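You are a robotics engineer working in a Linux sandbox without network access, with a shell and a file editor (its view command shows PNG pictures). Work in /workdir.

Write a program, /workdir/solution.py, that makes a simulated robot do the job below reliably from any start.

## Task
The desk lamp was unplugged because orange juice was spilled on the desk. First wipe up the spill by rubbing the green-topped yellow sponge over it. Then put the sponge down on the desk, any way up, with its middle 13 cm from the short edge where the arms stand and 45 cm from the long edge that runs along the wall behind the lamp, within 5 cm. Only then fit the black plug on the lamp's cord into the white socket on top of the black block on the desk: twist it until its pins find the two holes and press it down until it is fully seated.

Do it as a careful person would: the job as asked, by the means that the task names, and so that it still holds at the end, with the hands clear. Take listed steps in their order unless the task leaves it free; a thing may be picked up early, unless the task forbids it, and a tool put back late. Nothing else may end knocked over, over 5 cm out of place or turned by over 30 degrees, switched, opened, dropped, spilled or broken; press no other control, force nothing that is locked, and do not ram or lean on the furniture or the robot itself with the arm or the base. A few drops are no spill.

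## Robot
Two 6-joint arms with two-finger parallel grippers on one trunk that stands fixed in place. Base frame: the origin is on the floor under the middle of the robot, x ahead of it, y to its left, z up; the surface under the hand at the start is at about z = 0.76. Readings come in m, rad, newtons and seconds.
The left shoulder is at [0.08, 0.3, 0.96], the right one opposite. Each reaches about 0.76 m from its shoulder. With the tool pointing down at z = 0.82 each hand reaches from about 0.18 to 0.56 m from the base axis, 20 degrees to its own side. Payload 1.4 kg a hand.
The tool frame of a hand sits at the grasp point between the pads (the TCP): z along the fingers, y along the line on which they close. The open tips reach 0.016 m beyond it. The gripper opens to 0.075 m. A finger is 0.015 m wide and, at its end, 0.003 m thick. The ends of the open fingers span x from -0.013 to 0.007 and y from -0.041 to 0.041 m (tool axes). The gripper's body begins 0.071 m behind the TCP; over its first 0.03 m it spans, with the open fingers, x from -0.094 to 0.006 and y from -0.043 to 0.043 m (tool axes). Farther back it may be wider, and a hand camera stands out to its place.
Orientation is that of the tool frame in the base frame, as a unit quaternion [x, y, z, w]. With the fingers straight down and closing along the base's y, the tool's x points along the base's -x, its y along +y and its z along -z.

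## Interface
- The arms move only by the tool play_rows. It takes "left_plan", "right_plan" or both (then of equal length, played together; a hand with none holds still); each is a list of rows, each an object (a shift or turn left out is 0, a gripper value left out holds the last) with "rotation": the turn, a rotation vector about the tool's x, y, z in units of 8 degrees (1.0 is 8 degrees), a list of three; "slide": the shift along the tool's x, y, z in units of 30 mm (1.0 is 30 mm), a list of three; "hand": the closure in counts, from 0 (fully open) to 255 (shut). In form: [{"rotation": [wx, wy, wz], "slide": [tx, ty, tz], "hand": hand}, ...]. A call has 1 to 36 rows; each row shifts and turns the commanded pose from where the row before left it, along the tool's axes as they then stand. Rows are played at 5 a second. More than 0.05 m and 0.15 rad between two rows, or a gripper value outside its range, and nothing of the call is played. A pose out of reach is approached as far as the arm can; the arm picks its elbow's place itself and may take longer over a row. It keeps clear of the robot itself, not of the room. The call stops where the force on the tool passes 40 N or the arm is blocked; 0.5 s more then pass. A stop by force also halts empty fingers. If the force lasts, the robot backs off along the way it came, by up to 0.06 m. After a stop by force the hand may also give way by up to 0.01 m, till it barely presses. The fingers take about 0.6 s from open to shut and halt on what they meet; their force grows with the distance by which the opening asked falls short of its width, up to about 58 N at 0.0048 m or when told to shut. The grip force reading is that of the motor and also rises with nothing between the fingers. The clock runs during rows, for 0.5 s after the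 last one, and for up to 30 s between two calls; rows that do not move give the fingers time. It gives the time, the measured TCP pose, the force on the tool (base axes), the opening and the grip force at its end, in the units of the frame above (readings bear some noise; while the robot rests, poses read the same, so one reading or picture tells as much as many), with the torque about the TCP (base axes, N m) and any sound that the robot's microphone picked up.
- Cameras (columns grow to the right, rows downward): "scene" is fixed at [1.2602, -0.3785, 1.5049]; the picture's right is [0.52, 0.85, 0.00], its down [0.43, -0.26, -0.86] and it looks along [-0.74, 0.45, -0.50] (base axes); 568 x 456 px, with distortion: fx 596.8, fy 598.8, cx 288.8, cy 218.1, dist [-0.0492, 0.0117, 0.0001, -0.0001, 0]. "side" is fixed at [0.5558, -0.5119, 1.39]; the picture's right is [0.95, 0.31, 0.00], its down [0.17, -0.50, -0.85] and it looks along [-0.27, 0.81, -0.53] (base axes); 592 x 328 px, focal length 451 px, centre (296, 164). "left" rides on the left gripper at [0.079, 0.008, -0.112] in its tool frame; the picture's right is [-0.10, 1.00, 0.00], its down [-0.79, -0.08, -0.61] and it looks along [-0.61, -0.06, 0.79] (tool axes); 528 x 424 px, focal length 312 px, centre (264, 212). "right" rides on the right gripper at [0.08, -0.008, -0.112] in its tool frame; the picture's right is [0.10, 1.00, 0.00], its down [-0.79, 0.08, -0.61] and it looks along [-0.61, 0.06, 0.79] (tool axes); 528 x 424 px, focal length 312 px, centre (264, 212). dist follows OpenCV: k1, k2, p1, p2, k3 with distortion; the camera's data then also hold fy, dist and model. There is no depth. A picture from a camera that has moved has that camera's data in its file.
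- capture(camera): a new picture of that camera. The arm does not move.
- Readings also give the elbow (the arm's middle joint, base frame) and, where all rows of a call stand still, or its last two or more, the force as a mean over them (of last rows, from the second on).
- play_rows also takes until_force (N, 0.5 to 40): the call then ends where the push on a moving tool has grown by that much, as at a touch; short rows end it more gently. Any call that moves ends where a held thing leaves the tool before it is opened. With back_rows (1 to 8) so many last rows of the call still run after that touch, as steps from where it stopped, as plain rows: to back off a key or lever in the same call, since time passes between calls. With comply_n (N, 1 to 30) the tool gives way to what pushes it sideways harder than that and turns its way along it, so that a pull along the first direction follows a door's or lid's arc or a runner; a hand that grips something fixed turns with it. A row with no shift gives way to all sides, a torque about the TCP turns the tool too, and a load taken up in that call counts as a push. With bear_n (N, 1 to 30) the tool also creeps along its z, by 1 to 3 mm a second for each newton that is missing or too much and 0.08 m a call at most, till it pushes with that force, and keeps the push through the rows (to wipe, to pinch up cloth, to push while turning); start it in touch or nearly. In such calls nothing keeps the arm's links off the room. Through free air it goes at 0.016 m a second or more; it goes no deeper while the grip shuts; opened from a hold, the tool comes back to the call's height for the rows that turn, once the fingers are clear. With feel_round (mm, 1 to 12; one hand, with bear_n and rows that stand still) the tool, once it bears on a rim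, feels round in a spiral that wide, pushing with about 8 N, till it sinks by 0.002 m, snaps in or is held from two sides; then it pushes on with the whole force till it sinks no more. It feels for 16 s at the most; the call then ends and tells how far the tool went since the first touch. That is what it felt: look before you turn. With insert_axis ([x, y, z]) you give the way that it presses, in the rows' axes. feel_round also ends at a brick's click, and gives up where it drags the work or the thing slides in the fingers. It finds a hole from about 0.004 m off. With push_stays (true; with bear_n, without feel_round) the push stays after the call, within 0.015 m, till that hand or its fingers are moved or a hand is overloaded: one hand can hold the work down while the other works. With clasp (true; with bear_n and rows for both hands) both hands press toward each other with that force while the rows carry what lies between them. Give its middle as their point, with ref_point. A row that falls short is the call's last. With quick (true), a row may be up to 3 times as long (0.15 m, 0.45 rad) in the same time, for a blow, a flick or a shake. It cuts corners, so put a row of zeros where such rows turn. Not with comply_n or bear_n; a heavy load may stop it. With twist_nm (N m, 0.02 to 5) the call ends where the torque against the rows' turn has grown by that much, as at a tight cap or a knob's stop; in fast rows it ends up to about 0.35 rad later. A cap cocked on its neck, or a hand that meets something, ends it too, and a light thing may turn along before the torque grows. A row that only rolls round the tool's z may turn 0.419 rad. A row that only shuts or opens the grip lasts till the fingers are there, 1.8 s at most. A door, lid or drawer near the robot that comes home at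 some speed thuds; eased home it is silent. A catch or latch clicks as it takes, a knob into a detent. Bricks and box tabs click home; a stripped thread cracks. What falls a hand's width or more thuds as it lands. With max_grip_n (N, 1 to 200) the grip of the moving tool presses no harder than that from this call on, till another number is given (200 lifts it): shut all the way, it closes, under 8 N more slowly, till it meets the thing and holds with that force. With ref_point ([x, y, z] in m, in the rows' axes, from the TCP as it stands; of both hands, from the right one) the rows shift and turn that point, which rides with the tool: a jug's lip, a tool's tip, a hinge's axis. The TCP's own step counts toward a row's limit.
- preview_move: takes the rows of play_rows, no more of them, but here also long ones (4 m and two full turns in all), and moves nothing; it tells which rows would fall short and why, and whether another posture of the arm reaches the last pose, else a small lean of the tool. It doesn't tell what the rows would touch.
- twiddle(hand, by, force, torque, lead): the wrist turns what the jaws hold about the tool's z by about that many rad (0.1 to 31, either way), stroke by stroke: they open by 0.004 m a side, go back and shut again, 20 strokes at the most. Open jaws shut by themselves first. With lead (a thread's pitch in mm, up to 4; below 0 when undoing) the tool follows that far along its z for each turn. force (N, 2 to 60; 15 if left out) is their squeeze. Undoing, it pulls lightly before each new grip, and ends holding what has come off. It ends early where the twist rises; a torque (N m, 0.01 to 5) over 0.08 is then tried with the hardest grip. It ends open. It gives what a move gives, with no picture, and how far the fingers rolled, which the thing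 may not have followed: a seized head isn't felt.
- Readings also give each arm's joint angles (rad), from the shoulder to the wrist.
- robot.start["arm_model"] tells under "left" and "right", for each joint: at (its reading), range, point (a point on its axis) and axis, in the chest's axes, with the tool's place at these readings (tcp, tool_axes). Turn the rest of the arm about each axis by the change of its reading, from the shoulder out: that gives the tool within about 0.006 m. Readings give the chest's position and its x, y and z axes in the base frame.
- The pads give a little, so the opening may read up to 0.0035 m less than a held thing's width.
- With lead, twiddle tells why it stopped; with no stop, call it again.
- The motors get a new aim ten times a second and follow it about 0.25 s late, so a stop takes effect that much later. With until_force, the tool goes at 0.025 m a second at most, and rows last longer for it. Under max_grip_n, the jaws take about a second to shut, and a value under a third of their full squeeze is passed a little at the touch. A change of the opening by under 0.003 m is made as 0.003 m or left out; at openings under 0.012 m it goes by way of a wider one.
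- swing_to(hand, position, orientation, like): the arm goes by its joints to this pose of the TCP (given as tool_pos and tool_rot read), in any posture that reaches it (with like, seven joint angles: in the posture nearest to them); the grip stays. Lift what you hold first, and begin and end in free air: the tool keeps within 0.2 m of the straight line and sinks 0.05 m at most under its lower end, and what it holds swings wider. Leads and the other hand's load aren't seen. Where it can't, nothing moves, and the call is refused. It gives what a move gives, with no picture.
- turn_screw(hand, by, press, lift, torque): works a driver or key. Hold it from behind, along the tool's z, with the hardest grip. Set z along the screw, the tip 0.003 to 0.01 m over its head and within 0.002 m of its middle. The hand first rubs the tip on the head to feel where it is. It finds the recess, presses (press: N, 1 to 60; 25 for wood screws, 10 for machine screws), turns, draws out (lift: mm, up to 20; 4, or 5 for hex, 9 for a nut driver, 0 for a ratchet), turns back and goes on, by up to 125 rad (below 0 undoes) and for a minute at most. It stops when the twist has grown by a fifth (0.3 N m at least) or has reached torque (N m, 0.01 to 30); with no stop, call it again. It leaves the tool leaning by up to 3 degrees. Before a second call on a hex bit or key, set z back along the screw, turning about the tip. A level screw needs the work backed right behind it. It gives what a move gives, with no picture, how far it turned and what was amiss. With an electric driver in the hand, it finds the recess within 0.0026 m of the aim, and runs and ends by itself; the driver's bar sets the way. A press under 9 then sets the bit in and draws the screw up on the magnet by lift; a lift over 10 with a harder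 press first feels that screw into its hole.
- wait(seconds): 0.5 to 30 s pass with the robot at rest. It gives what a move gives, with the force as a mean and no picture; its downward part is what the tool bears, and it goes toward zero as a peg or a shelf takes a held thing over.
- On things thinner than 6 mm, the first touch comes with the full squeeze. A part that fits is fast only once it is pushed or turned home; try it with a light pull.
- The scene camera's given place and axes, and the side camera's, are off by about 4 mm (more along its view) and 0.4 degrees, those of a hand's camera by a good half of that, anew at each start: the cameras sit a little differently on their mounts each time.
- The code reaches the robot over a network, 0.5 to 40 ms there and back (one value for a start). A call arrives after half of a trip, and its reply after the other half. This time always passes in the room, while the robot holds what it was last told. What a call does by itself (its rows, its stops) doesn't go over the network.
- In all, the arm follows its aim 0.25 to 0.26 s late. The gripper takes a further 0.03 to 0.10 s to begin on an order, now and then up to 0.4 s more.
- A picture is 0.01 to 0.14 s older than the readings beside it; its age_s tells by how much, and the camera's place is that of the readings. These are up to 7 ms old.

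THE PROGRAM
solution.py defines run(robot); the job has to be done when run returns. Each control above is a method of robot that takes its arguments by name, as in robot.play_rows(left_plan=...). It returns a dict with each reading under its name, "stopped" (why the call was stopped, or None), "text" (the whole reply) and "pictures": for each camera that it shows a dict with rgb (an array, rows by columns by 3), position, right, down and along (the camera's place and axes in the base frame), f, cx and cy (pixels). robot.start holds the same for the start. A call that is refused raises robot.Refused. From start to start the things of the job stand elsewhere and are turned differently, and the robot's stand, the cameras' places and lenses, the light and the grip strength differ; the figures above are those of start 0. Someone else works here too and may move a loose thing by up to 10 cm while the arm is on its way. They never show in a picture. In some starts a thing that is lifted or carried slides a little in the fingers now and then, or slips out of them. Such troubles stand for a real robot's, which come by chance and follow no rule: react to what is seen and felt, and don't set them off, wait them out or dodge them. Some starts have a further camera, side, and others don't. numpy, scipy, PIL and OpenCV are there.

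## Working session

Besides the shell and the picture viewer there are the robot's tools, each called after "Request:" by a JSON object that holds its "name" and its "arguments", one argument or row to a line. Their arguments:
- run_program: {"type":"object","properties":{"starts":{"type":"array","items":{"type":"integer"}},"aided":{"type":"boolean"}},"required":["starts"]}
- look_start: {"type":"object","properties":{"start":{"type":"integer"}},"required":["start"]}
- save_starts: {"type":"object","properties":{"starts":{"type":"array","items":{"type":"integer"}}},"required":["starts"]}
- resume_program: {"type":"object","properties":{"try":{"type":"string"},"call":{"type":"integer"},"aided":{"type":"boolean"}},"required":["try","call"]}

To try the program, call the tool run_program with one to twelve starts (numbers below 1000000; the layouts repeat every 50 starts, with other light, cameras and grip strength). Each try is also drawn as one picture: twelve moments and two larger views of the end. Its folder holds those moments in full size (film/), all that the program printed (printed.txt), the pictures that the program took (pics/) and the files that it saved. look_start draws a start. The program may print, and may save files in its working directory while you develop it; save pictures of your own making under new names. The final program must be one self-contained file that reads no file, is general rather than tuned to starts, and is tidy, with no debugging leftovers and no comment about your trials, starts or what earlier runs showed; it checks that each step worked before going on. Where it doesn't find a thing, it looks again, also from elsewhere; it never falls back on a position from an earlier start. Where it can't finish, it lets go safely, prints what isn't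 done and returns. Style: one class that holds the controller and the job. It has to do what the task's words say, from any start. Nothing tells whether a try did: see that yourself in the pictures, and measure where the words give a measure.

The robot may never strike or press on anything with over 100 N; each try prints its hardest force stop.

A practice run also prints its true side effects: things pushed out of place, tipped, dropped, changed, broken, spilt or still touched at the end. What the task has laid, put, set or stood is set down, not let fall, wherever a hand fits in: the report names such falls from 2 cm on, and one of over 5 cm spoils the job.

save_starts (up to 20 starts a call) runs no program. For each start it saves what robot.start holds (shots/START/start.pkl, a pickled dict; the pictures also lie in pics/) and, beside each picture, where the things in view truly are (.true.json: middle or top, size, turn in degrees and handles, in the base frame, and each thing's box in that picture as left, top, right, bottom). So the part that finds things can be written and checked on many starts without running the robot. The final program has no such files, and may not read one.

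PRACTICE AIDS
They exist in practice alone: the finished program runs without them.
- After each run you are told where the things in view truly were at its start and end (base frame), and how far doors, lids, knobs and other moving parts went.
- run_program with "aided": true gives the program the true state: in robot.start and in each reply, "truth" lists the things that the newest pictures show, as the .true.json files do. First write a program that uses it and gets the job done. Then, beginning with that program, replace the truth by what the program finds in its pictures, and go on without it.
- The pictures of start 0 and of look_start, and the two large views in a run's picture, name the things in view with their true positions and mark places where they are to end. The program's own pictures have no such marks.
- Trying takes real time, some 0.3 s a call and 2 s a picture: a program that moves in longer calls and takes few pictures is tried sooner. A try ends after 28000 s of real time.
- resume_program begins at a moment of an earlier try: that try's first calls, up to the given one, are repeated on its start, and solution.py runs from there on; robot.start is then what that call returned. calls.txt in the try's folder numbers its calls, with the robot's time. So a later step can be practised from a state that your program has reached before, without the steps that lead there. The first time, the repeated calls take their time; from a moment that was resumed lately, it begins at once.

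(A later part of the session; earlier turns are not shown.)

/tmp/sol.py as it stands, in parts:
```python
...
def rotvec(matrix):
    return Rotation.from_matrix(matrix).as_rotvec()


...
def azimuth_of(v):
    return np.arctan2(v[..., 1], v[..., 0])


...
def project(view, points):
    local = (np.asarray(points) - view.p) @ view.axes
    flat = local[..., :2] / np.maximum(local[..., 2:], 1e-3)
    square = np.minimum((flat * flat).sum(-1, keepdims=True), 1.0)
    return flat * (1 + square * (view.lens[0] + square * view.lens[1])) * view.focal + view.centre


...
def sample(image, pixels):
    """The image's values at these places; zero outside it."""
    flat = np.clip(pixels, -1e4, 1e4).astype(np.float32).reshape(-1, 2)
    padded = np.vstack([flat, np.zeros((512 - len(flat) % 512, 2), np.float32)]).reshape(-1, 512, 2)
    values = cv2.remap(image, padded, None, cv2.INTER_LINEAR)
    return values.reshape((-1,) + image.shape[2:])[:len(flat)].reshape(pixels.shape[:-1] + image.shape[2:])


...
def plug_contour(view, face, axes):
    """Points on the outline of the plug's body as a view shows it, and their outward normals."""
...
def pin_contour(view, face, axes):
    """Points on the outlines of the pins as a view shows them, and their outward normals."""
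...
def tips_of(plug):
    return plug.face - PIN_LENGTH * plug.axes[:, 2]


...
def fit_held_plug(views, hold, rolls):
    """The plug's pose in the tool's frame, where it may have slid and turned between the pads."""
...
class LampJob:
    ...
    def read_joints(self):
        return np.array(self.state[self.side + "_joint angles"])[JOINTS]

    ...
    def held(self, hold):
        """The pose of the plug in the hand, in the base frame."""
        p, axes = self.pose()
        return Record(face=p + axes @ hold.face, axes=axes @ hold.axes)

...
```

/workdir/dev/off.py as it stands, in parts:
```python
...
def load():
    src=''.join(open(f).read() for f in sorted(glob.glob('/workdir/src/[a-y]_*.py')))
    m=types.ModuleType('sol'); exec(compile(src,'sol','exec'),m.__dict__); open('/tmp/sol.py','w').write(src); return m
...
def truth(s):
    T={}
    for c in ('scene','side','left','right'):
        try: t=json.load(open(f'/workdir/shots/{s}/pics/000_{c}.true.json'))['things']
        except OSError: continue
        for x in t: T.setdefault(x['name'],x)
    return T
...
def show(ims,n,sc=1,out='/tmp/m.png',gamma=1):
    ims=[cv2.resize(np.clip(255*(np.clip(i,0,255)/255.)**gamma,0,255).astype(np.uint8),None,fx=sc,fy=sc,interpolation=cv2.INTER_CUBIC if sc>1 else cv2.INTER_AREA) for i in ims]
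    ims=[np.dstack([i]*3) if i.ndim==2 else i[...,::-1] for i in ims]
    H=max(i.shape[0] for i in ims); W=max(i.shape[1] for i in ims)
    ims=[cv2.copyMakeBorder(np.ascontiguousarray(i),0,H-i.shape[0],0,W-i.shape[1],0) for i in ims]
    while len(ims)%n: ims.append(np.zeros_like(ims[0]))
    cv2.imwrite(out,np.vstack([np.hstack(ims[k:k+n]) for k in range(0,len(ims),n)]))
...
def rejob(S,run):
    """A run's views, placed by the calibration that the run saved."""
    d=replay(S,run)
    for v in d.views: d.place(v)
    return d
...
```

```bash
cd /workdir && cat dev/off.py; cat src/c_socket.py; ls runs/035_start4 runs/035_start4/pics | head -80
```

```text
"""Offline helpers: build the class from src and wrap a fake robot."""
import pickle, glob, json, types, numpy as np, cv2, sys
def load():
    src=''.join(open(f).read() for f in sorted(glob.glob('/workdir/src/[a-y]_*.py')))
    m=types.ModuleType('sol'); exec(compile(src,'sol','exec'),m.__dict__); open('/tmp/sol.py','w').write(src); return m
class Fake:
    class Refused(Exception): pass
    def __init__(s,start): s.start=pickle.load(open(f'/workdir/shots/{start}/start.pkl','rb')) if isinstance(start,int) else start
def truth(s):
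    T={}
    for c in ('scene','side','left','right'):
        try: t=json.load(open(f'/workdir/shots/{s}/pics/000_{c}.true.json'))['things']
        except OSError: continue
        for x in t: T.setdefault(x['name'],x)
    return T
def replay(S,run,side=None,upto=None):
    """A job object with the hand views of a run (no calibration yet)."""
    start,log,*cal=pickle.load(open(f'/workdir/runs/{run}/log.pkl','rb'))
    f=Fake(start); d=S.LampJob(f); d.log=log; vars(d).update(cal[0] if cal else {})
    for i,(name,k,r) in enumerate(log[:upto]):
        if name=='capture' and k['camera'] in ('left','right'):
            d.side=k['camera']; f.capture=lambda camera,r=r:r; v=d.look(); v.truth={t['name']:t for t in r.get('truth',[])}; v.call=i+1
        elif name=='note': d.notes=getattr(d,'notes',[])+[(len(d.views),k)]
        elif name!='capture': d.state=r
    return d
def show(ims,n,sc=1,out='/tmp/m.png',gamma=1):
    ims=[cv2.resize(np.clip(255*(np.clip(i,0,255)/255.)**gamma,0,255).astype(np.uint8),None,fx=sc,fy=sc,interpolation=cv2.INTER_CUBIC if sc>1 else cv2.INTER_AREA) for i in ims]
    ims=[np.dstack([i]*3) if i.ndim==2 else i[...,::-1] for i in ims]
    H=max(i.shape[0] for i in ims); W=max(i.shape[1] for i in ims)
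    ims=[cv2.copyMakeBorder(np.ascontiguousarray(i),0,H-i.shape[0],0,W-i.shape[1],0) for i in ims]
    while len(ims)%n: ims.append(np.zeros_like(ims[0]))
    cv2.imwrite(out,np.vstack([np.hstack(ims[k:k+n]) for k in range(0,len(ims),n)]))
RUNS=['021_start%d'%s for s in (0,1,2,4,7,8,9,10,12,13,18,20)]+['022_start%d'%s for s in (29,30,31,32,36,40,43,45)]
def job(S,run,marks=range(2,7)):
    """Replayed and calibrated job (calibration cached)."""
    import os
    d=replay(S,run)
    d.n=int(run.split('start')[1]); d.T={}
    for v in d.views:
        for k,t in v.truth.items(): d.T.setdefault(k,t)
    f=f'/tmp/cal_{run}.pkl'
    if not os.path.exists(f):
        sock=np.array(d.T['desk socket']['centre']); sock[2]=S.SOCKET_Z; d.socket=sock; d.desk_azimuth=np.radians(d.T['desk socket']['yaw'])
        for i in marks:
            if d.mark_socket(d.views[i],d.socket,0.06): d.calibrate()
        pickle.dump((d.joint_error,d.camera_error,d.socket,d.desk_azimuth),open(f,'wb'))
    d.joint_error,d.camera_error,d.socket,d.desk_azimuth=pickle.load(open(f,'rb'))
    for v in d.views: d.place(v)
    return d
def true_plug(S,t,off=0):
    """Truth as (face, axes); the sign of a lying plug's tilt follows from the pins' direction table."""
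    yaw,tilt=np.radians(t['yaw']),np.radians(t['tilt']); return np.array(t['centre'])+off,yaw,tilt
def draw_plug(S,v,face,axes,n=150,half=0.05,pins=True):
    c=face+0.01*axes[:,2]; x=S.project(v,c); r=half*v.focal[0]/np.linalg.norm(c-v.p)
    im=255*(S.sample(v.rgb,x-np.stack(np.meshgrid(np.linspace(-r,r,n),np.linspace(-r,r,n)),-1)).clip(0,255)/255)**0.7
    P=S.plug_contour(v,face,axes)[0]
    Q=np.array([face+axes@[k*S.PIN_OFFSET,0,-z] for k in (-1,1) for z in (0.008,0.013,0.019)])
    for pts,col in ((P,(0,255,0)),(Q,(0,160,255))):
        for u in np.rint(((x-S.project(v,pts))/r+1)/2*(n-1)).astype(int):
            if 0<=u.min() and u.max()<n-1: im[u[1]:u[1]+1+(pts is Q),u[0]:u[0]+1+(pts is Q)]=col
    return im
def rejob(S,run):
    """A run's views, placed by the calibration that the run saved."""
    d=replay(S,run)
    for v in d.views: d.place(v)
    return d
def fit_views(S,d,views,guess):
    fits=[S.fit_plug(views,st,[0.01]*3+[0.3]*3+[0.0004],play=0.0012) for st in S.search_plug(views,np.array(guess),0.015,S.DESK_Z)]
    plug=max(fits,key=lambda f:f.match); S.roll_plug(views,plug,lambda pins:-abs(pins[:,2])); plug.cord=S.trace_cord(views,plug,d.desk_axes()[0]); return plug
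def dots(S,v,pts,col=(0,255,0)):
    im=(255*(v.rgb.clip(0,255)/255)**0.7)
    for u in np.rint(S.project(v,pts)).astype(int): cv2.circle(im,(int(u[0]),int(u[1])),1,col,-1)
    return im[::-1,::-1]


# ---------------------------------------------------------------------- socket

def find_holes(view, guess, span):
    """The socket's two holes near a guessed middle, as pixels, or None."""
    cell = 0.0005
    points = level_grid(guess, span + 0.03, cell)
    rgb, seen = seen_at(view, points)
    grey = blur(rgb.mean(-1), 1.0)
    plate = cv2.morphologyEx(grey, cv2.MORPH_CLOSE, (ring_kernel(0, 11) > 0).astype(np.uint8))
    spots = blur((plate - grey) / (plate + 10) * seen, 2.5)
    border = cv2.erode(grey, (ring_kernel(11, 13) > 0).astype(np.uint8))
    spots *= (border > 0.55 * plate) & (plate > 25)
    found = [(np.array(at), value) for at, value in peaks(spots, 8, 14) if value > 0.12]
    best = None
    for (a, first), (b, second) in combinations(found, 2):
        apart = np.linalg.norm(a - b) * cell / (2 * PIN_OFFSET)
        row, column = (a + b) // 2
        paleness = rgb[row, column].min() / (rgb[row, column].max() + 4)
        off = np.linalg.norm(points[row, column] - guess)
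        if abs(apart - 1) < 0.17 and paleness > 0.5 and off < span and (best is None or min(first, second) > best[0]):
            best = min(first, second), a, b
    if best is None:
        return None
    holes = []
    for row, column in best[1:]:
        window = np.s_[max(row - 10, 0):row + 11, max(column - 10, 0):column + 11]
        depth = 1 - grey[window] / plate[window]
        weight = np.maximum(depth - 0.4 * depth.max(), 0)
        holes.append((points[window] * weight[..., None]).sum((0, 1)) / weight.sum())
    return project(view, np.array(holes))


def find_ring(view, middle, wave):
    """Pixels on the thin ring round the socket's holes, which may seem shifted (wave 1) or oval (wave 2)."""
    angles = np.linspace(0, 2 * np.pi, 72, endpoint=False)
    radii = SOCKET_RING + np.arange(-30, 31) * 0.0002
    around = angles[:, None] + np.linspace(-0.04, 0.04, 5)
    rgb, seen = seen_at(view, middle + radii[:, None, None] * heading(around)[:, None])
    level = np.log(rgb.mean((2, 3)) + 8)
    seen = minimum_filter1d(seen.all(2), 13, axis=1)
    valley = (gaussian_filter1d(level, 6, axis=1) - gaussian_filter1d(level, 1.5, axis=1)) * seen
    valley = np.clip(valley, -0.03, 0.03) + 0.05 * np.clip(valley, -0.2, 0.2)
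    waves = np.c_[np.ones(72), np.cos(wave * angles), np.sin(wave * angles)]
    shapes = np.array(list(product(range(-12, 13, 2), range(-10, 11, 2), range(-10, 11, 2)))) @ waves.T + 30
    expected = shapes[valley[np.arange(72), np.rint(shapes).astype(int)].sum(1).argmax()]
    near = np.where(abs(np.arange(61) - expected[:, None]) < 5, valley, -1.0)
    at = np.clip(near.argmax(1), 1, 59)
    before, deepest, after = (valley[np.arange(72), at + k] for k in (-1, 0, 1))
    good = (deepest > 0.006) & (deepest >= np.maximum(before, after))
    if good.sum() < max(0.55 * seen[:, 30].sum(), 20):
        return np.zeros((0, 2))
    radius = radii[at] + 0.0001 * (before - after) / np.minimum(before - 2 * deepest + after, -1e-9)
    return project(view, (middle + radius[:, None] * heading(angles))[good])


def find_outline(view, middle, azimuth):
    """Pixels on the plate's rounded edges that face away from the camera, and how far out they should seem."""
    pixels, widths = [], []
    depths = PLATE_HALF + np.arange(-60, 61) * 0.0002
    each = np.arange(23)
    for outward in heading(azimuth + np.arange(4) * np.pi / 2):
        slant = (PLATE_HALF - (view.p - middle) @ outward) / (view.p[2] - SOCKET_Z)
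        lines = middle + 0.003 * (each[:, None, None] - 11) * np.cross(UP, outward) + depths[:, None] * outward
        rgb, seen = seen_at(view, lines)
        grey = rgb[..., 2]
        drop = -gaussian_filter1d(grey, 2, axis=1, order=1) * minimum_filter1d(seen, 25, axis=1)
        at = drop[:, 12:-12].argmax(1) + 12
        good = (drop[each, at] > 0) & (grey[each, at + 12] < 0.7 * grey[each, at - 12]) & (slant > -0.2)
        if good.sum() >= 5:
            slope = np.median([(at[j] - at[i]) / (j - i) for i, j in combinations(each[good], 2)])
            good &= abs(at - slope * each - np.median((at - slope * each)[good])) < 5
        if good.sum() >= 5:
            pixels += list(project(view, lines[each, at][good]))
            widths += [PLATE_HALF - PLATE_ROUNDING * (1 + slant - np.hypot(1, slant))] * good.sum()
    return np.reshape(pixels, (-1, 2)), np.array(widths)


def socket_misfit(view, marks, middle, azimuth):
    """How far the holes, the ring and the plate's edges miss a socket at this place, in units of their noise."""
    hole_misses = np.zeros(0)
    if marks.holes is not None:
        holes = project(view, middle + np.outer([-1, 1], heading(azimuth) * PIN_OFFSET))
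        if (holes[1] - holes[0]) @ (marks.holes[1] - marks.holes[0]) < 0:
            holes = holes[::-1]
        hole_misses = (holes - marks.holes).ravel() / 0.3
    pixels = np.vstack([marks.ring, marks.outline])
    points = on_plane(view, pixels, middle[2]) - middle
    outward = unit(points)
    square = outward[len(marks.ring):]
    square[:] = heading(azimuth + np.rint((azimuth_of(square) - azimuth) / (np.pi / 2)) * np.pi / 2)
    beyond = (points * outward).sum(1) - np.r_[np.full(len(marks.ring), SOCKET_RING), marks.widths]
    rim = middle + points - outward * beyond[:, None]
    expected = project(view, rim)
    along = unit(project(view, rim + 1e-4 * np.cross(UP, outward)) - expected)
    off = pixels - expected
    return np.r_[hole_misses, off[:, 0] * along[:, 1] - off[:, 1] * along[:, 0]]


def socket_marks(view, guess, span):
    """What a view shows of the socket near a guessed place, or None."""
    holes = find_holes(view, guess, span)
    if holes is None:
        return None
    ends = on_plane(view, holes, SOCKET_Z)
    ring = find_ring(view, ends.mean(0), 2)
    outline, widths = find_outline(view, ends.mean(0), azimuth_of(ends[1] - ends[0]))
    return Record(holes=holes, ring=ring, outline=outline, widths=widths) if len(ring) + len(outline) >= 20 else None


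def track_socket(view, middle, azimuth):
    """Where one view shows the socket whose place is nearly known, or None; its holes may be hidden."""
    x, spread = np.zeros(4), np.array([0.003, 0.003, 0.002, 0.015])
    for close in (False, True):
        seen = middle + x[:3]
        outline, widths = find_outline(view, seen, azimuth + x[3])
        marks = Record(holes=None, outline=outline, widths=widths, ring=find_ring(view, seen, 1) if close else np.zeros((0, 2)))
        fit = least_squares(lambda x: np.r_[x / spread, socket_misfit(view, marks, middle + x[:3], azimuth + x[3])],
                            x, x_scale=spread, loss="soft_l1", max_nfev=20)
        x = fit.x
    if (abs(fit.fun[4:]) < 1.5).sum() < 16:
        return None
    return Record(middle=middle + x[:3], azimuth=azimuth + x[3], marks=marks)


def find_fingertip(view, pixel):
    """The apex of a finger near a pixel, or None where the background does not set it off."""
    left, top = np.rint(pixel).astype(int) - 20
    patch = view.rgb[top:top + 41, left:left + 41]
    level = cv2.resize(blur(patch[..., 0] - 0.3 * patch[..., 2], 0.6), None, fx=4, fy=4, interpolation=cv2.INTER_CUBIC)
    dark, light = np.percentile(level, 4), np.median(level)
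    _, labels = cv2.connectedComponents((level < (dark + light) / 2).astype(np.uint8))
    roots = labels[-1][labels[-1] > 0]
    if len(roots) == 0 or light < 1.4 * dark + 15:
        return None
    rows, columns = np.nonzero(labels == np.bincount(roots).argmax())
    apex = rows.min()
    if not (16 < apex < 130 and 6 < np.ptp(columns[rows < apex + 8]) < 28 and 28 < np.ptp(columns[rows < apex + 32]) < 64):
        return None
    return np.array([columns[rows < apex + 8].mean(), apex]) / 4 - 0.375 + [left, top]
runs/035_start4:
calls.txt
film
film.png
log.pkl
pics
printed.txt
solution.py
trace.txt

runs/035_start4/pics:
000_left.json
000_left.png
000_right.json
000_right.png
000_scene.json
000_scene.png
000_side.json
000_side.png
005_left.json
005_left.png
008_left.json
008_left.png
012_left.json
012_left.png
015_left.json
015_left.png
019_left.json
019_left.png
022_left.json
022_left.png
026_left.json
026_left.png
029_left.json
029_left.png
030_scene.json
030_scene.png
031_side.json
031_side.png
034_left.json
034_left.png
038_left.json
038_left.png
041_left.json
041_left.png
047_left.json
047_left.png
052_left.json
052_left.png
055_left.json
055_left.png
056_scene.json
056_scene.png
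057_side.json
057_side.png
061_left.json
061_left.png
066_left.json
066_left.png
096_left.json
096_left.png
100_left.json
100_left.png
103_left.json
103_left.png
104_scene.json
104_scene.png
105_side.json
105_side.png
108_left.json
108_left.png
112_left.json
112_left.png
115_left.json
115_left.png
122_left.json
122_left.png
128_left.json
128_left.png
130_left.json
```

```bash
cd /workdir && cat > /tmp/t40.py <<'E'
import sys; sys.path.insert(0,'/workdir/dev')
from off import *
S=load(); np.set_printoptions(precision=1,suppress=True,linewidth=200)
run=sys.argv[1]; calls=[int(a) for a in sys.argv[2:]]
d=rejob(S,run)
ims=[]
for c in calls:
    v=min(d.views,key=lambda v:abs(v.call-c)); print(v.call)
    ims.append((255*(v.rgb.clip(0,255)/255)**0.8)[::-1,::-1][60:330,110:420])
show(ims,3,1.6)
E
python3 /tmp/t40.py 035_start39 175 184 193 249 438 160
```

```text
176
184
193
249
438
159
```

View /tmp/m.png

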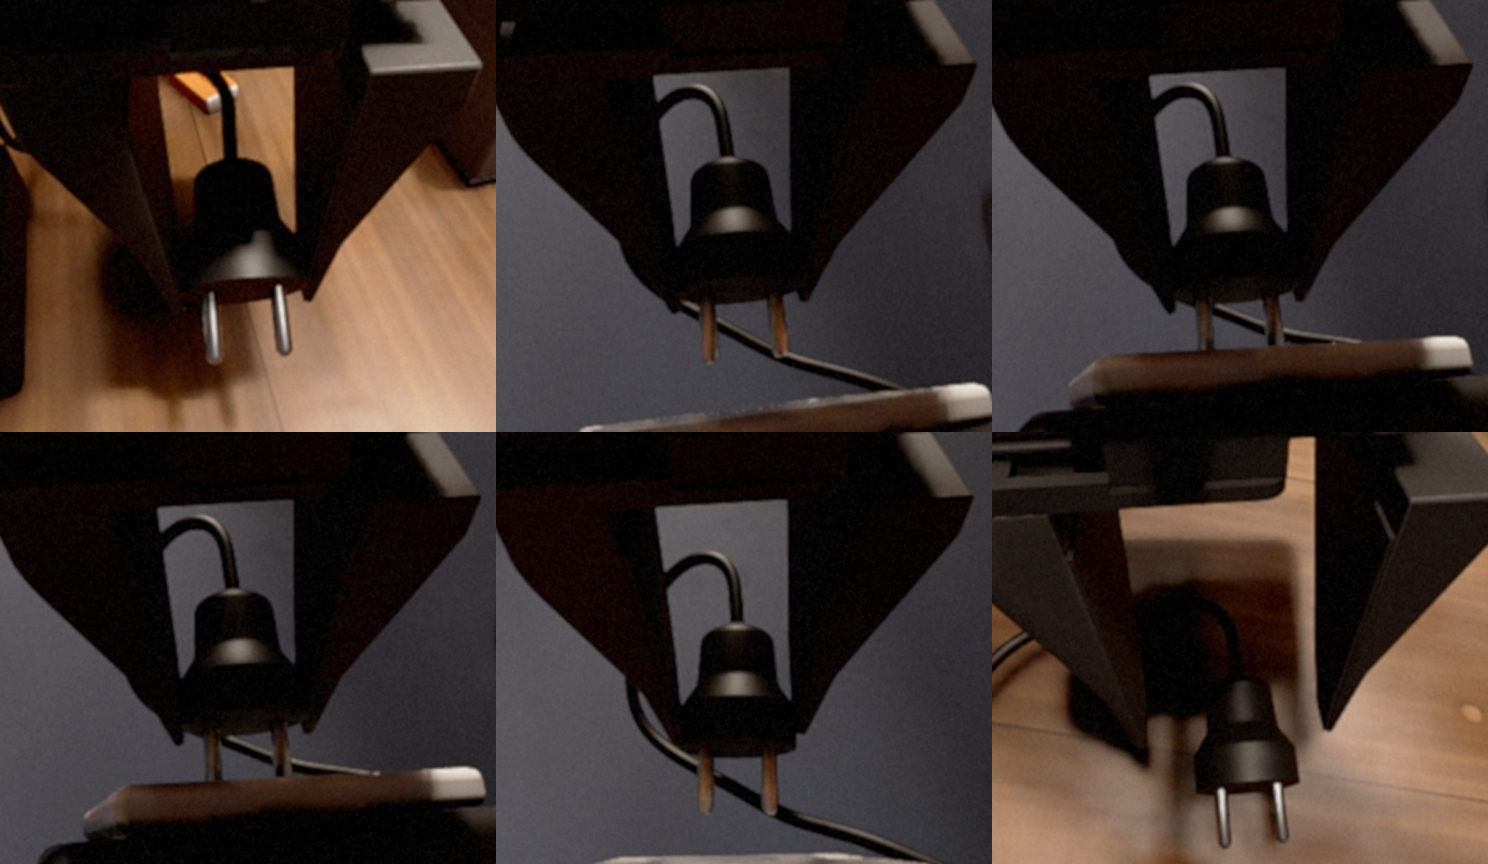

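```bash
cd /workdir && cat > /tmp/t41.py <<'E'
import sys; sys.path.insert(0,'/workdir/dev')
from off import *
S=load(); np.set_printoptions(precision=1,suppress=True,linewidth=200)
run=sys.argv[1]; calls=[int(a) for a in sys.argv[2:]]
d=rejob(S,run)
ims=[]
holds=[(n,S.Record(**k['hold'])) for n,k in d.notes if 'hold' in k]
def pic(v,h):
    p,A=v.tool; face,axes=p+A@h.face,A@h.axes
    pts=np.vstack([S.plug_contour(v,face,axes)[0],S.pin_contour(v,face,axes)[0]])
    c=S.project(v,face+0.005*axes[:,2]); k=4; n=62
    x=np.stack(np.meshgrid(np.arange(-n,n,1/k),np.arange(-n-15,n+15,1/k)),-1)
    im=255*(S.sample(v.rgb,c-x).clip(0,255)/255)**0.6
    for u in np.rint((c-S.project(v,pts)+[n,n+15])*k).astype(int): cv2.circle(im,(int(u[0]),int(u[1])),1,(0,255,0),-1)
    return im
for c in calls:
    i=min(range(len(d.views)),key=lambda i:abs(d.views[i].call-c)); v=d.views[i]
    h=[h for n,h in holds if n<=i+1][-1]
    f=S.fit_held_plug([v],h,[0.0]); t=v.truth['lamp plug']; p,A=v.tool
    print(v.call,'move',(S.tips_of(f)-S.tips_of(h))*1000,np.degrees(S.rotvec(h.axes.T@f.axes)),'match %.2f'%f.match,'tilt %.0f -> %.0f'%(np.degrees(np.arccos((A@h.axes)[2,2])),np.degrees(np.arccos((A@f.axes)[2,2]))),(p+A@(h.face+0.0105*h.axes[:,2]))*1000,(p+A@(f.face+0.0105*f.axes[:,2]))*1000,t['centre'],t.get('yaw'),t.get('tilt'))
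    ims+=[pic(v,h),pic(v,f)]
print(d.socket*1000,v.truth['desk socket']['centre'])
show(ims,4,0.8)
E
python3 /tmp/t41.py 035_start4 121 128 137 144
```

```text
121 move [ 1.3  0.2 -2.9] [ 2.9 -5.2  0. ] match 0.70 tilt 25 -> 31 [660.3 156.1 809.2] [660.1 156.2 809.2] [0.662, 0.154, 0.808] 133.0 27
128 move [ 2.9 -1.7 -5.3] [ 6.4 -4.5  1.5] match 0.50 tilt 0 -> 7 [730.3 282.2 846.5] [728.3 281.  846.1] [0.732, 0.279, 0.845] -180.0 8
137 move [ 1.4 -2.5 -1.9] [4.4 0.6 3. ] match 0.44 tilt 8 -> 6 [725.  281.3 823.7] [723.9 280.3 823.1] [0.729, 0.28, 0.823] 180.0 3
144 move [ 1.8 -2.4 -1.2] [ 4.5 -0.1 -2.5] match 0.35 tilt 7 -> 3 [724.8 281.7 821.5] [724.5 281.2 820.3] [0.73, 0.28, 0.821] 180.0 1
[730.4 281.  805. ] [0.73, 0.28, 0.794]
```

View /tmp/m.png

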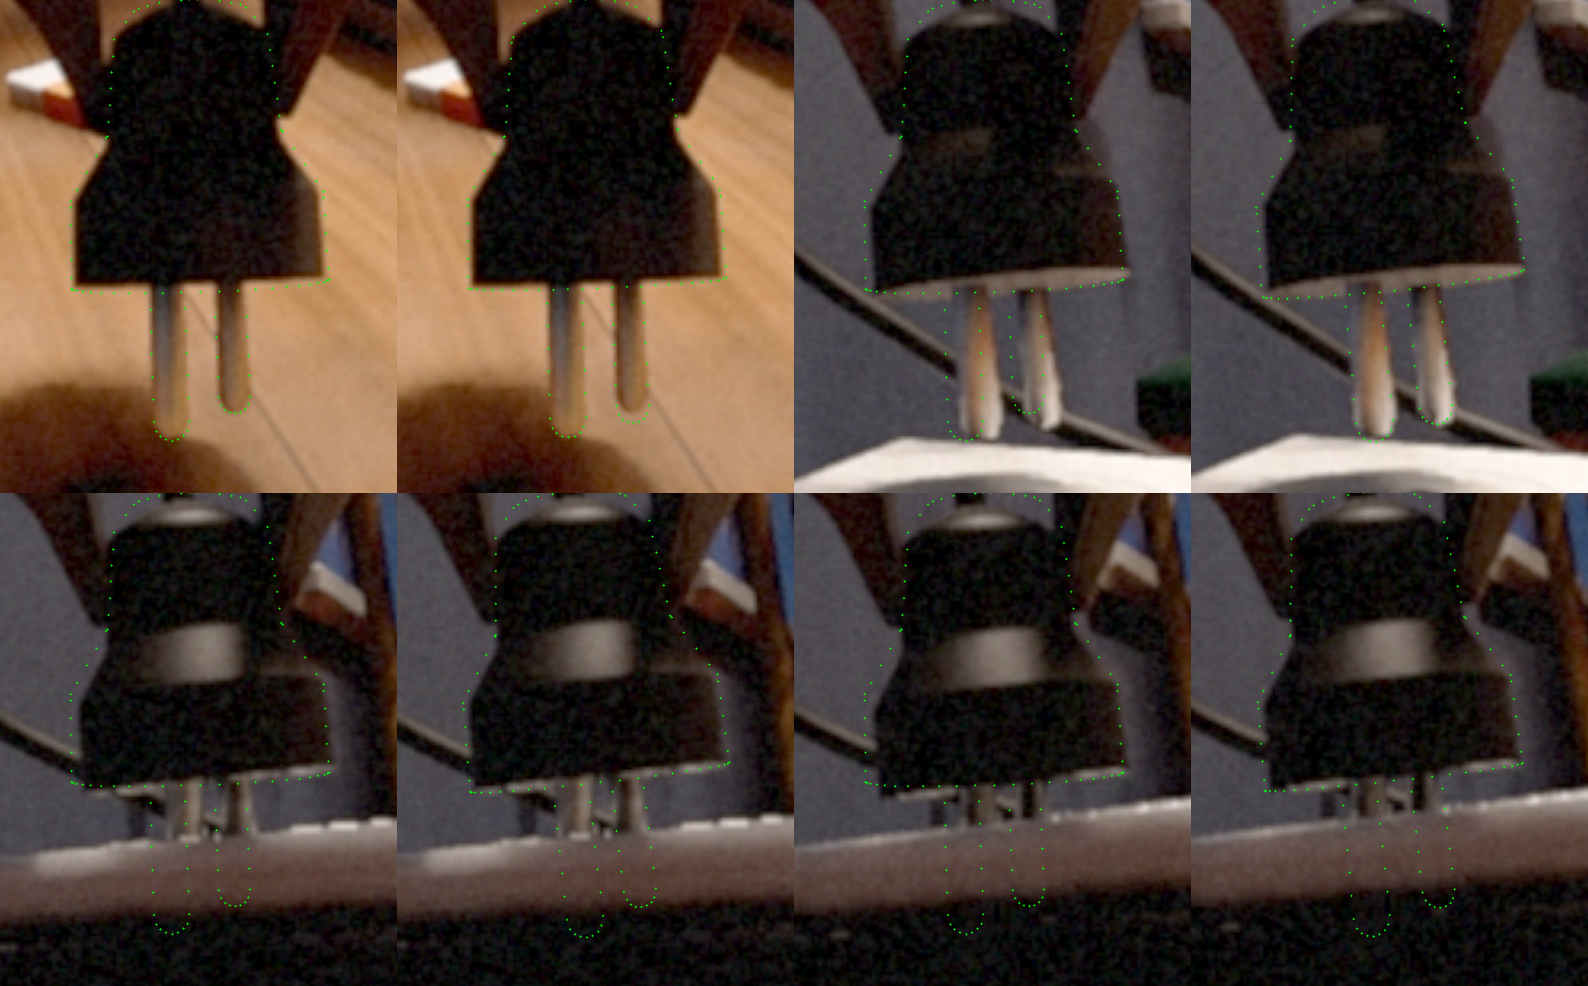

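```bash
cd /workdir && python3 dev/rep.py 035 12 18 | grep -v sponge | grep -v juice; grep -n "desk socket" -m2 runs/035_start12/printed.txt; python3 - <<'E'
import pickle
for r in ('035_start12','035_start18','035_start39'):
    s,log,cal=pickle.load(open('/workdir/runs/%s/log.pkl'%r,'rb'))
    print(cal['socket'],cal['desk_azimuth'],[t for t in s['truth'] if t['name']=='desk socket'][0]['centre'])
E
```

```text
== 12
 36 plug [631.9 204.7 778.5] tilt 104 pins 28 match 0.75 sure 0.95 n3 ([0.621, 0.214, 0.777], 29.0, 105)
 61 wiped True p [454.1 143.1 779.6] az -16 lean 23 F [-4.8, 5.6, 6.7] w 0.0372 ([0.455, 0.149, 0.776])
 65 put goal [431.9 -4.2 775.5] p [430.3 -2.2 789.1] az -39 lean 25 F [-1.8, 0.6, 3.1] w 0.037 ([0.431, 0.0, 0.777])
 90 plug [631.8 204.6 778.4] tilt 104 pins 29 match 0.76 sure 0.93 n3 ([0.621, 0.214, 0.777], 29.0, 105)
 90 shift 0.64 [514.8 264.7 780.4] tilt 104
 90 take False -70 merit 1.00
103 took p [625.7 213.4 782.3] az -56 lean 35 F [-3.5, 0.1, 0.6] w 0.0348 ([0.623, 0.214, 0.778], 29.0, 105)
115 laid p [508.7 294.2 890.5] az -88 lean 35 F [-0.1, -0.8, -2.1] w 0.052 ([0.519, 0.255, 0.778], -9.0, 90)
125 plug [521.7 243.0 776.3] tilt 89 pins 172 match 0.87 sure 0.80 n3 ([0.519, 0.255, 0.778], -9.0, 90)
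125 take True 60 merit 1.00
139 took p [523.1 276.5 785.2] az 81 lean 33 F [-4.0, -1.4, 1.7] w 0.0244 ([0.517, 0.254, 0.778], -10.0, 92)
144 inspect [2.5 -0.2 -3.5] [-9.7 7.2 10.8] 0.63
152 sight off [-0.4 -0.7 14.0] slip 0 track 1 p [629.5 375.0 870.0] az 50 lean 72 F [0.3, -0.7, 2.2] w 0.0244 ([0.632, 0.382, 0.849], -2.0, 7)
160 sight off [0.8 -5.3 -0.3] slip 0 track 0 p [630.7 370.4 855.7] az 49 lean 72 F [-0.9, 1.5, 3.0] w 0.0242 ([0.633, 0.381, 0.835], -3.0, 7)
166 sight off [-7.3 3.2 -1.0] slip 0 track 0 p [624.7 377.2 855.0] az 51 lean 72 F [-0.5, 0.4, 2.8] w 0.0244 ([0.625, 0.388, 0.835], -1.0, 7)
173 sight off [3.6 -5.8 -0.5] slip 0 track 0 p [635.0 369.0 855.6] az 58 lean 71 F [-2.0, 1.1, 2.4] w 0.0244 ([0.635, 0.38, 0.835], 7.0, 6)
181 sight off [0.2 -1.9 -0.9] slip 0 track 0 p [629.2 374.0 855.1] az 40 lean 72 F [0.7, -0.3, 3.3] w 0.0244 ([0.632, 0.383, 0.835], -11.0, 6)
190 sight off [3.3 -1.8 -0.7] slip 0 track 0 p [633.3 373.9 855.4] az 49 lean 72 F [-3.4, 0.3, 1.9] w 0.0244 ([0.635, 0.384, 0.835], -2.0, 5)
197 sight off [0.3 2.3 -0.6] slip 0 track 1 p [630.5 375.0 855.5] az 49 lean 72 F [0.7, 0.7, 0.3] w 0.0244 ([0.632, 0.385, 0.835], -2.0, 5)
203 sight off [-3.9 -5.4 -9.1] slip 0 track 0 p [627.5 368.2 847.2] az 48 lean 70 F [-0.3, 0.9, 2.2] w 0.0246 ([0.629, 0.378, 0.826], 0.0, 4)
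210 sight off [-3.2 -3.9 -14.1] slip 0 track 0 p [628.8 369.8 842.2] az 48 lean 70 F [-1.4, 2.0, 2.7] w 0.0246 ([0.63, 0.38, 0.821], 0.0, 1)
211 press 15 [-1.5, 1.9, 13.4]
212 ! ['heard: snap']
212 press 20 [1.5, 1.4, 19.5]
226 gap 0.3 match 0.83 p [547.6 375.2 874.2] az -1 lean 60 F [0.7, -0.2, 2.6] w 0.0746 ([0.63, 0.38, 0.816], 0.0, 1)

== 18
 36 plug [597.9 244.9 775.7] tilt 89 pins 8 match 0.78 sure 0.83 n3 ([0.585, 0.238, 0.778], 8.0, 90)
 62 wiped True p [448.1 156.7 779.2] az -15 lean 23 F [-4.1, 7.5, 6.6] w 0.0378 ([0.441, 0.164, 0.776])
 66 put goal [431.7 -2.9 775.5] p [426.2 2.6 788.2] az -39 lean 25 F [-0.3, 0.6, 4.3] w 0.0376 ([0.42, 0.005, 0.777])
 91 plug [598.0 245.2 776.0] tilt 89 pins 7 match 0.82 sure 1.04 n3 ([0.585, 0.238, 0.778], 8.0, 90)
 91 shift 0.53 [521.6 262.6 778.0] tilt 89
 91 take False 110 merit 0.97
104 took p [599.1 239.6 782.0] az -82 lean 23 F [6.2, 0.4, 2.2] w 0.0349 ([0.587, 0.236, 0.778], 7.0, 90)
116 ! ['left hand out of reach, approached as far as the arm can: ro']
116 laid p [522.2 252.5 864.5] az 83 lean 23 F [1.2, -0.3, -1.3] w 0.052 ([0.5, 0.294, 0.779], -21.0, 82)
135 plug [505.9 286.7 774.2] tilt 80 pins 71 match 0.84 sure 0.01 n5 ([0.5, 0.294, 0.779], -21.0, 82)
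135 take True 75 merit 1.00
148 took p [529.2 298.3 786.6] az 25 lean 17 F [-0.6, 0.2, 0.4] w 0.0241 ([0.5, 0.293, 0.779], -17.0, 81)
153 inspect [0.6 -0.4 0.2] [0.9 0.6 -27.7] 0.64
161 sight off [4.1 0.7 15.9] slip 1 track 1 p [642.0 377.1 868.7] az 2 lean 75 F [1.1, -0.6, 1.2] w 0.0241 ([0.629, 0.379, 0.85], 10.0, 1)
169 sight off [-0.9 -2.3 -1.6] slip 1 track 1 p [648.8 376.0 852.3] az 1 lean 68 F [0.4, 1.8, -0.4] w 0.0241 ([0.633, 0.38, 0.833], 9.0, 7)
177 sight off [-0.5 -0.2 -1.7] slip 0 track 0 p [643.0 375.4 852.4] az 3 lean 75 F [1.0, 1.3, -0.9] w 0.0241 ([0.63, 0.38, 0.834], 11.0, 0)
186 sight off [2.4 -5.3 -1.1] slip 0 track 0 p [645.6 370.5 853.0] az 12 lean 75 F [0.9, 2.0, -0.6] w 0.0241 ([0.632, 0.376, 0.834], 21.0, 1)
193 sight off [-0.2 -0.2 -8.1] slip 0 track 0 p [643.9 374.8 846.1] az -7 lean 74 F [-2.4, 1.4, 2.2] w 0.0241 ([0.63, 0.379, 0.828], 1.0, 2)
194 press 15 [0.0, 1.2, 12.8]
195 press 20 [-0.9, 1.6, 18.2]
196 ! stopped in row 4 (left hand): the arm was blocked; the commanded pose []
196 press 26 [-9.5, -1.9, 8.5]
197 ! stopped in row 4 (left hand): the arm was blocked; the commanded pose []
197 press 31 [-1.4, 1.6, 2.0]
198 ! stopped in row 4 (left hand): the arm was blocked; the commanded pose []
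198 press 35 [-0.1, -0.3, 3.2]
199 ! stopped in row 4 (left hand): the arm was blocked; the commanded pose []
199 press 38 [6.4, 2.2, -3.1]
213 gap 2.6 match 0.63 p [553.3 374.8 869.3] az -2 lean 59 F [0.4, -0.3, 3.0] w 0.0751 ([0.629, 0.38, 0.822], 0.0, 2)
213 take True 45 merit 1.00
231 took p [639.7 378.2 845.7] az 10 lean 47 F [0.7, -0.3, 2.2] w 0.0243 ([0.629, 0.38, 0.822], 0.0, 2)
234 press 15 [-2.1, -0.9, 14.0]
235 press 20 [1.2, -0.5, 19.4]
236 ! ['heard: snap']
236 press 26 [5.0, 1.1, 22.5]
250 gap 0.4 match 0.77 p [552.4 374.7 871.7] az -2 lean 59 F [1.2, -0.9, 1.8] w 0.0751 ([0.63, 0.38, 0.816], 0.0, 1)

[0.63407987 0.38073392 0.805     ] 0.004647909359870502 [0.63, 0.38, 0.794]
[0.64457412 0.37754636 0.805     ] -0.007580355119373586 [0.63, 0.38, 0.794]
[0.52989956 0.37932154 0.805     ] 0.006410193722415845 [0.53, 0.38, 0.794]
```

```bash
cd /workdir && cat > /tmp/t42.py <<'E'
import sys; sys.path.insert(0,'/workdir/dev')
from off import *
S=load(); np.set_printoptions(precision=1,suppress=True,linewidth=200,floatmode='fixed')
run=sys.argv[1]; a,b=int(sys.argv[2]),int(sys.argv[3])
d=rejob(S,run); h=None
aim=None
for i,(name,k,r) in enumerate(d.log):
    if name=='note' and 'hold' in k: h=S.Record(**k['hold'])
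    if name=='play_rows' and a<=i+1<=b:
        d.state=r; pl=d.held(h); rows=k.get(d.side+'_plan',[])
        print(i+1,'rows',len(rows),'tips',(S.tips_of(pl)-d.socket)*1000,'yaw %.1f'%np.degrees(S.azimuth_of(pl.axes[:,0])),'F',r[d.side+'_wrist_force'],'q',np.degrees(d.read_joints()))
    if name=='capture' and a<=i+1<=b: print('-- look')
E
python3 /tmp/t42.py 035_start12 145 205
```

```text
146 rows 1 tips [-101.6 -128.5    5.4] yaw -71.0 F [9.0, -1.0, -0.7] q [ 5.5 60.5 43.9 63.1 89.6  0.2]
147 rows 12 tips [-0.3 -4.3 28.0] yaw -0.4 F [0.6, -2.2, 2.5] q [  4.5  43.3  93.4 -16.1 139.8  23.3]
148 rows 1 tips [ 0.0 -4.6 28.4] yaw -0.6 F [0.3, -0.8, 1.4] q [  4.5  43.2  93.4 -16.1 139.7  23.3]
149 rows 6 tips [ 0.8 -3.5 15.9] yaw -0.1 F [0.7, -0.3, 2.0] q [  4.5  45.0  93.8 -18.4 140.2  23.5]
150 rows 7 tips [ 0.7 -1.3 14.2] yaw 0.2 F [0.8, -0.8, 1.2] q [  4.3  45.3  93.4 -18.1 140.3  23.7]
151 rows 7 tips [ 0.8 -0.2 13.3] yaw 0.4 F [0.3, -0.7, 2.2] q [  4.2  45.5  93.6 -18.6 140.3  23.6]
-- look
153 rows 6 tips [0.0 0.9 1.7] yaw 0.4 F [-1.2, -1.0, 1.0] q [  4.1  47.0  93.5 -19.5 140.2  23.5]
154 rows 8 tips [2.2 0.2 5.7] yaw 0.2 F [-1.8, 0.0, 2.0] q [  4.2  46.8  93.5 -20.0 140.3  23.1]
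155 rows 7 tips [1.6 0.1 5.0] yaw 0.3 F [0.9, -1.6, 1.0] q [  4.2  46.7  93.8 -20.5 140.3  23.1]
156 rows 3 tips [ 2.0  0.3 -0.6] yaw 0.1 F [0.7, -0.5, 2.1] q [  4.2  47.5  94.0 -21.7 140.3  23.1]
157 rows 21 tips [ 1.6 -4.3 -2.2] yaw -0.9 F [-5.0, 0.9, 7.6] q [  4.3  47.2  94.7 -21.9 139.2  22.9]
158 rows 13 tips [-0.4 -5.6 -5.1] yaw -1.3 F [-2.0, 0.6, 10.8] q [  4.5  47.4  94.3 -20.8 139.1  22.8]
159 rows 5 tips [ 2.0 -4.9 -1.1] yaw -0.9 F [-0.9, 1.5, 3.0] q [  4.5  47.3  94.3 -21.4 139.6  22.9]
-- look
161 rows 10 tips [0.5 2.8 3.7] yaw 0.4 F [-2.2, -0.3, 0.9] q [  3.9  46.9  93.5 -19.8 140.3  23.3]
162 rows 3 tips [ 2.6  2.8 -0.6] yaw 0.6 F [-0.9, -1.1, 2.6] q [  3.9  47.7  93.5 -21.2 140.3  23.2]
163 rows 21 tips [-0.6  1.1 -2.6] yaw 0.3 F [-5.1, -0.1, 6.6] q [  4.1  47.5  93.5 -19.8 140.3  23.2]
164 rows 13 tips [-7.0  2.7 -5.6] yaw 0.8 F [-3.2, 1.2, 12.5] q [  4.3  47.6  93.7 -19.0 141.2  22.4]
165 rows 5 tips [-6.1  3.6 -1.7] yaw 1.2 F [-0.5, 0.4, 2.8] q [  4.4  47.4  93.6 -19.3 142.0  22.4]
-- look
167 rows 10 tips [5.3 0.0 5.6] yaw 9.4 F [0.6, -1.1, 2.0] q [  5.6  51.3  82.3  -5.1 149.2  33.4]
168 rows 7 tips [4.3 1.1 4.9] yaw 9.6 F [0.0, 0.1, 0.4] q [  5.5  51.3  82.2  -4.5 149.1  33.6]
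169 rows 3 tips [ 5.5  1.1 -0.5] yaw 9.6 F [-0.9, -0.7, 2.1] q [  5.5  52.0  82.3  -5.6 149.1  33.6]
170 rows 20 tips [ 4.1 -3.4 -2.6] yaw 8.5 F [-3.9, 0.5, 6.0] q [  5.8  51.8  82.7  -5.6 148.4  33.0]
171 rows 13 tips [ 3.0 -6.2 -5.0] yaw 8.3 F [-2.0, 2.0, 9.7] q [  6.0  52.1  82.5  -4.9 148.4  33.1]
172 rows 4 tips [ 4.8 -5.4 -1.3] yaw 8.7 F [-2.0, 1.1, 2.4] q [  6.1  51.9  82.3  -5.1 148.8  33.3]
-- look
174 rows 12 tips [2.4 4.5 5.2] yaw -8.4 F [-0.6, -1.0, 1.6] q [  1.7  44.1 100.4 -29.3 130.3  16.3]
175 rows 9 tips [1.2 2.8 3.0] yaw -9.0 F [-0.3, -0.6, 1.5] q [  1.9  44.1 100.7 -29.4 130.0  16.0]
176 rows 9 tips [1.6 3.1 4.9] yaw -8.9 F [-0.1, -1.5, 2.1] q [  1.8  43.9 100.7 -29.4 130.0  16.0]
177 rows 3 tips [ 2.1  3.6 -0.6] yaw -8.9 F [-0.3, -0.1, 1.8] q [  1.8  44.9 100.9 -30.9 130.0  15.9]
178 rows 21 tips [ 1.1 -0.5 -2.8] yaw -9.6 F [-2.3, 0.1, 5.0] q [  2.1  44.8 101.2 -30.8 129.7  15.7]
179 rows 13 tips [-0.8 -1.8 -5.6] yaw -10.0 F [-2.4, -0.2, 11.6] q [  2.3  45.0 101.5 -31.0 129.6  15.1]
180 rows 6 tips [ 1.4 -1.5 -1.6] yaw -9.5 F [0.7, -0.3, 3.3] q [  2.5  44.9 101.6 -32.0 130.2  15.2]
-- look
182 rows 13 tips [2.5 2.9 2.7] yaw 0.3 F [0.9, 0.0, 2.1] q [  3.8  47.3  92.8 -19.4 140.0  23.0]
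183 rows 10 tips [3.6 3.3 6.2] yaw 0.1 F [-0.5, -0.7, 1.5] q [  3.8  46.9  93.2 -20.2 139.9  22.9]
184 rows 9 tips [3.4 3.7 5.5] yaw 0.4 F [-0.3, -0.8, 1.7] q [  3.7  47.0  92.8 -19.5 139.9  23.0]
185 rows 9 tips [4.9 3.7 5.6] yaw 0.2 F [0.0, -0.7, 2.8] q [  3.7  47.1  92.7 -19.8 139.9  23.1]
186 rows 3 tips [ 5.1  3.9 -1.1] yaw 0.4 F [-2.3, -0.7, 2.3] q [  3.7  48.0  92.9 -21.1 139.9  23.0]
187 rows 21 tips [ 4.1 -0.2 -2.4] yaw -0.7 F [-3.2, 1.2, 6.5] q [  3.9  47.7  93.5 -21.0 139.0  23.0]
188 rows 13 tips [ 2.4 -2.0 -5.3] yaw -0.9 F [-0.5, 0.5, 10.7] q [  4.1  47.9  93.3 -20.2 139.0  23.0]
189 rows 5 tips [ 4.5 -1.4 -1.4] yaw -0.4 F [-3.4, 0.3, 1.9] q [  4.1  47.8  93.2 -20.8 139.5  23.0]
-- look
191 rows 10 tips [0.5 5.6 2.3] yaw 0.4 F [-0.2, 0.0, 2.1] q [  3.5  46.8  93.7 -20.0 139.6  23.1]
192 rows 8 tips [0.7 5.5 3.9] yaw 0.2 F [0.6, -0.4, 1.0] q [  3.5  46.7  93.9 -20.6 139.8  22.6]
193 rows 3 tips [ 2.0  6.0 -0.7] yaw 0.3 F [-1.3, 0.5, 2.4] q [  3.5  47.6  94.0 -22.0 139.9  22.6]
194 rows 21 tips [ 0.8  1.9 -2.4] yaw -0.7 F [-5.0, 1.2, 5.5] q [  3.7  47.2  94.5 -21.6 138.9  22.6]
195 rows 13 tips [-0.8  0.3 -5.6] yaw -1.1 F [-1.6, 1.2, 11.7] q [  3.9  47.5  94.6 -21.6 138.9  22.1]
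196 rows 5 tips [ 1.6  0.0 -1.3] yaw -0.8 F [0.7, 0.7, 0.3] q [  4.0  47.3  94.3 -21.8 139.4  22.3]
-- look
198 rows 10 tips [-1.0  0.8  4.9] yaw 0.2 F [0.0, -0.5, 0.4] q [  4.1  46.3  94.4 -20.4 140.2  23.1]
199 rows 3 tips [-0.6  0.5 -0.9] yaw 0.2 F [-0.1, -0.6, 2.1] q [  4.1  47.1  94.6 -21.6 140.2  23.1]
200 rows 21 tips [-3.9 -6.6 -8.1] yaw -1.2 F [-1.7, 0.5, 5.3] q [  4.5  47.2  94.8 -19.9 138.9  23.4]
201 rows 13 tips [ -5.0  -8.2 -13.6] yaw -2.0 F [0.8, 1.8, 8.7] q [  4.6  47.6  94.9 -20.0 138.2  23.1]
202 rows 5 tips [-2.6 -7.6 -9.8] yaw -1.5 F [-0.3, 0.9, 2.2] q [  4.5  47.5  94.7 -20.3 138.6  23.3]
-- look
204 rows 13 tips [-2.7 -5.6 -8.5] yaw -1.1 F [-0.1, -0.5, 0.3] q [  4.2  47.4  93.5 -17.9 138.4  23.9]
205 rows 11 tips [-2.7 -4.8 -8.3] yaw -1.3 F [1.0, -0.7, 0.4] q [  4.3  47.5  94.0 -19.2 138.7  23.2]
```

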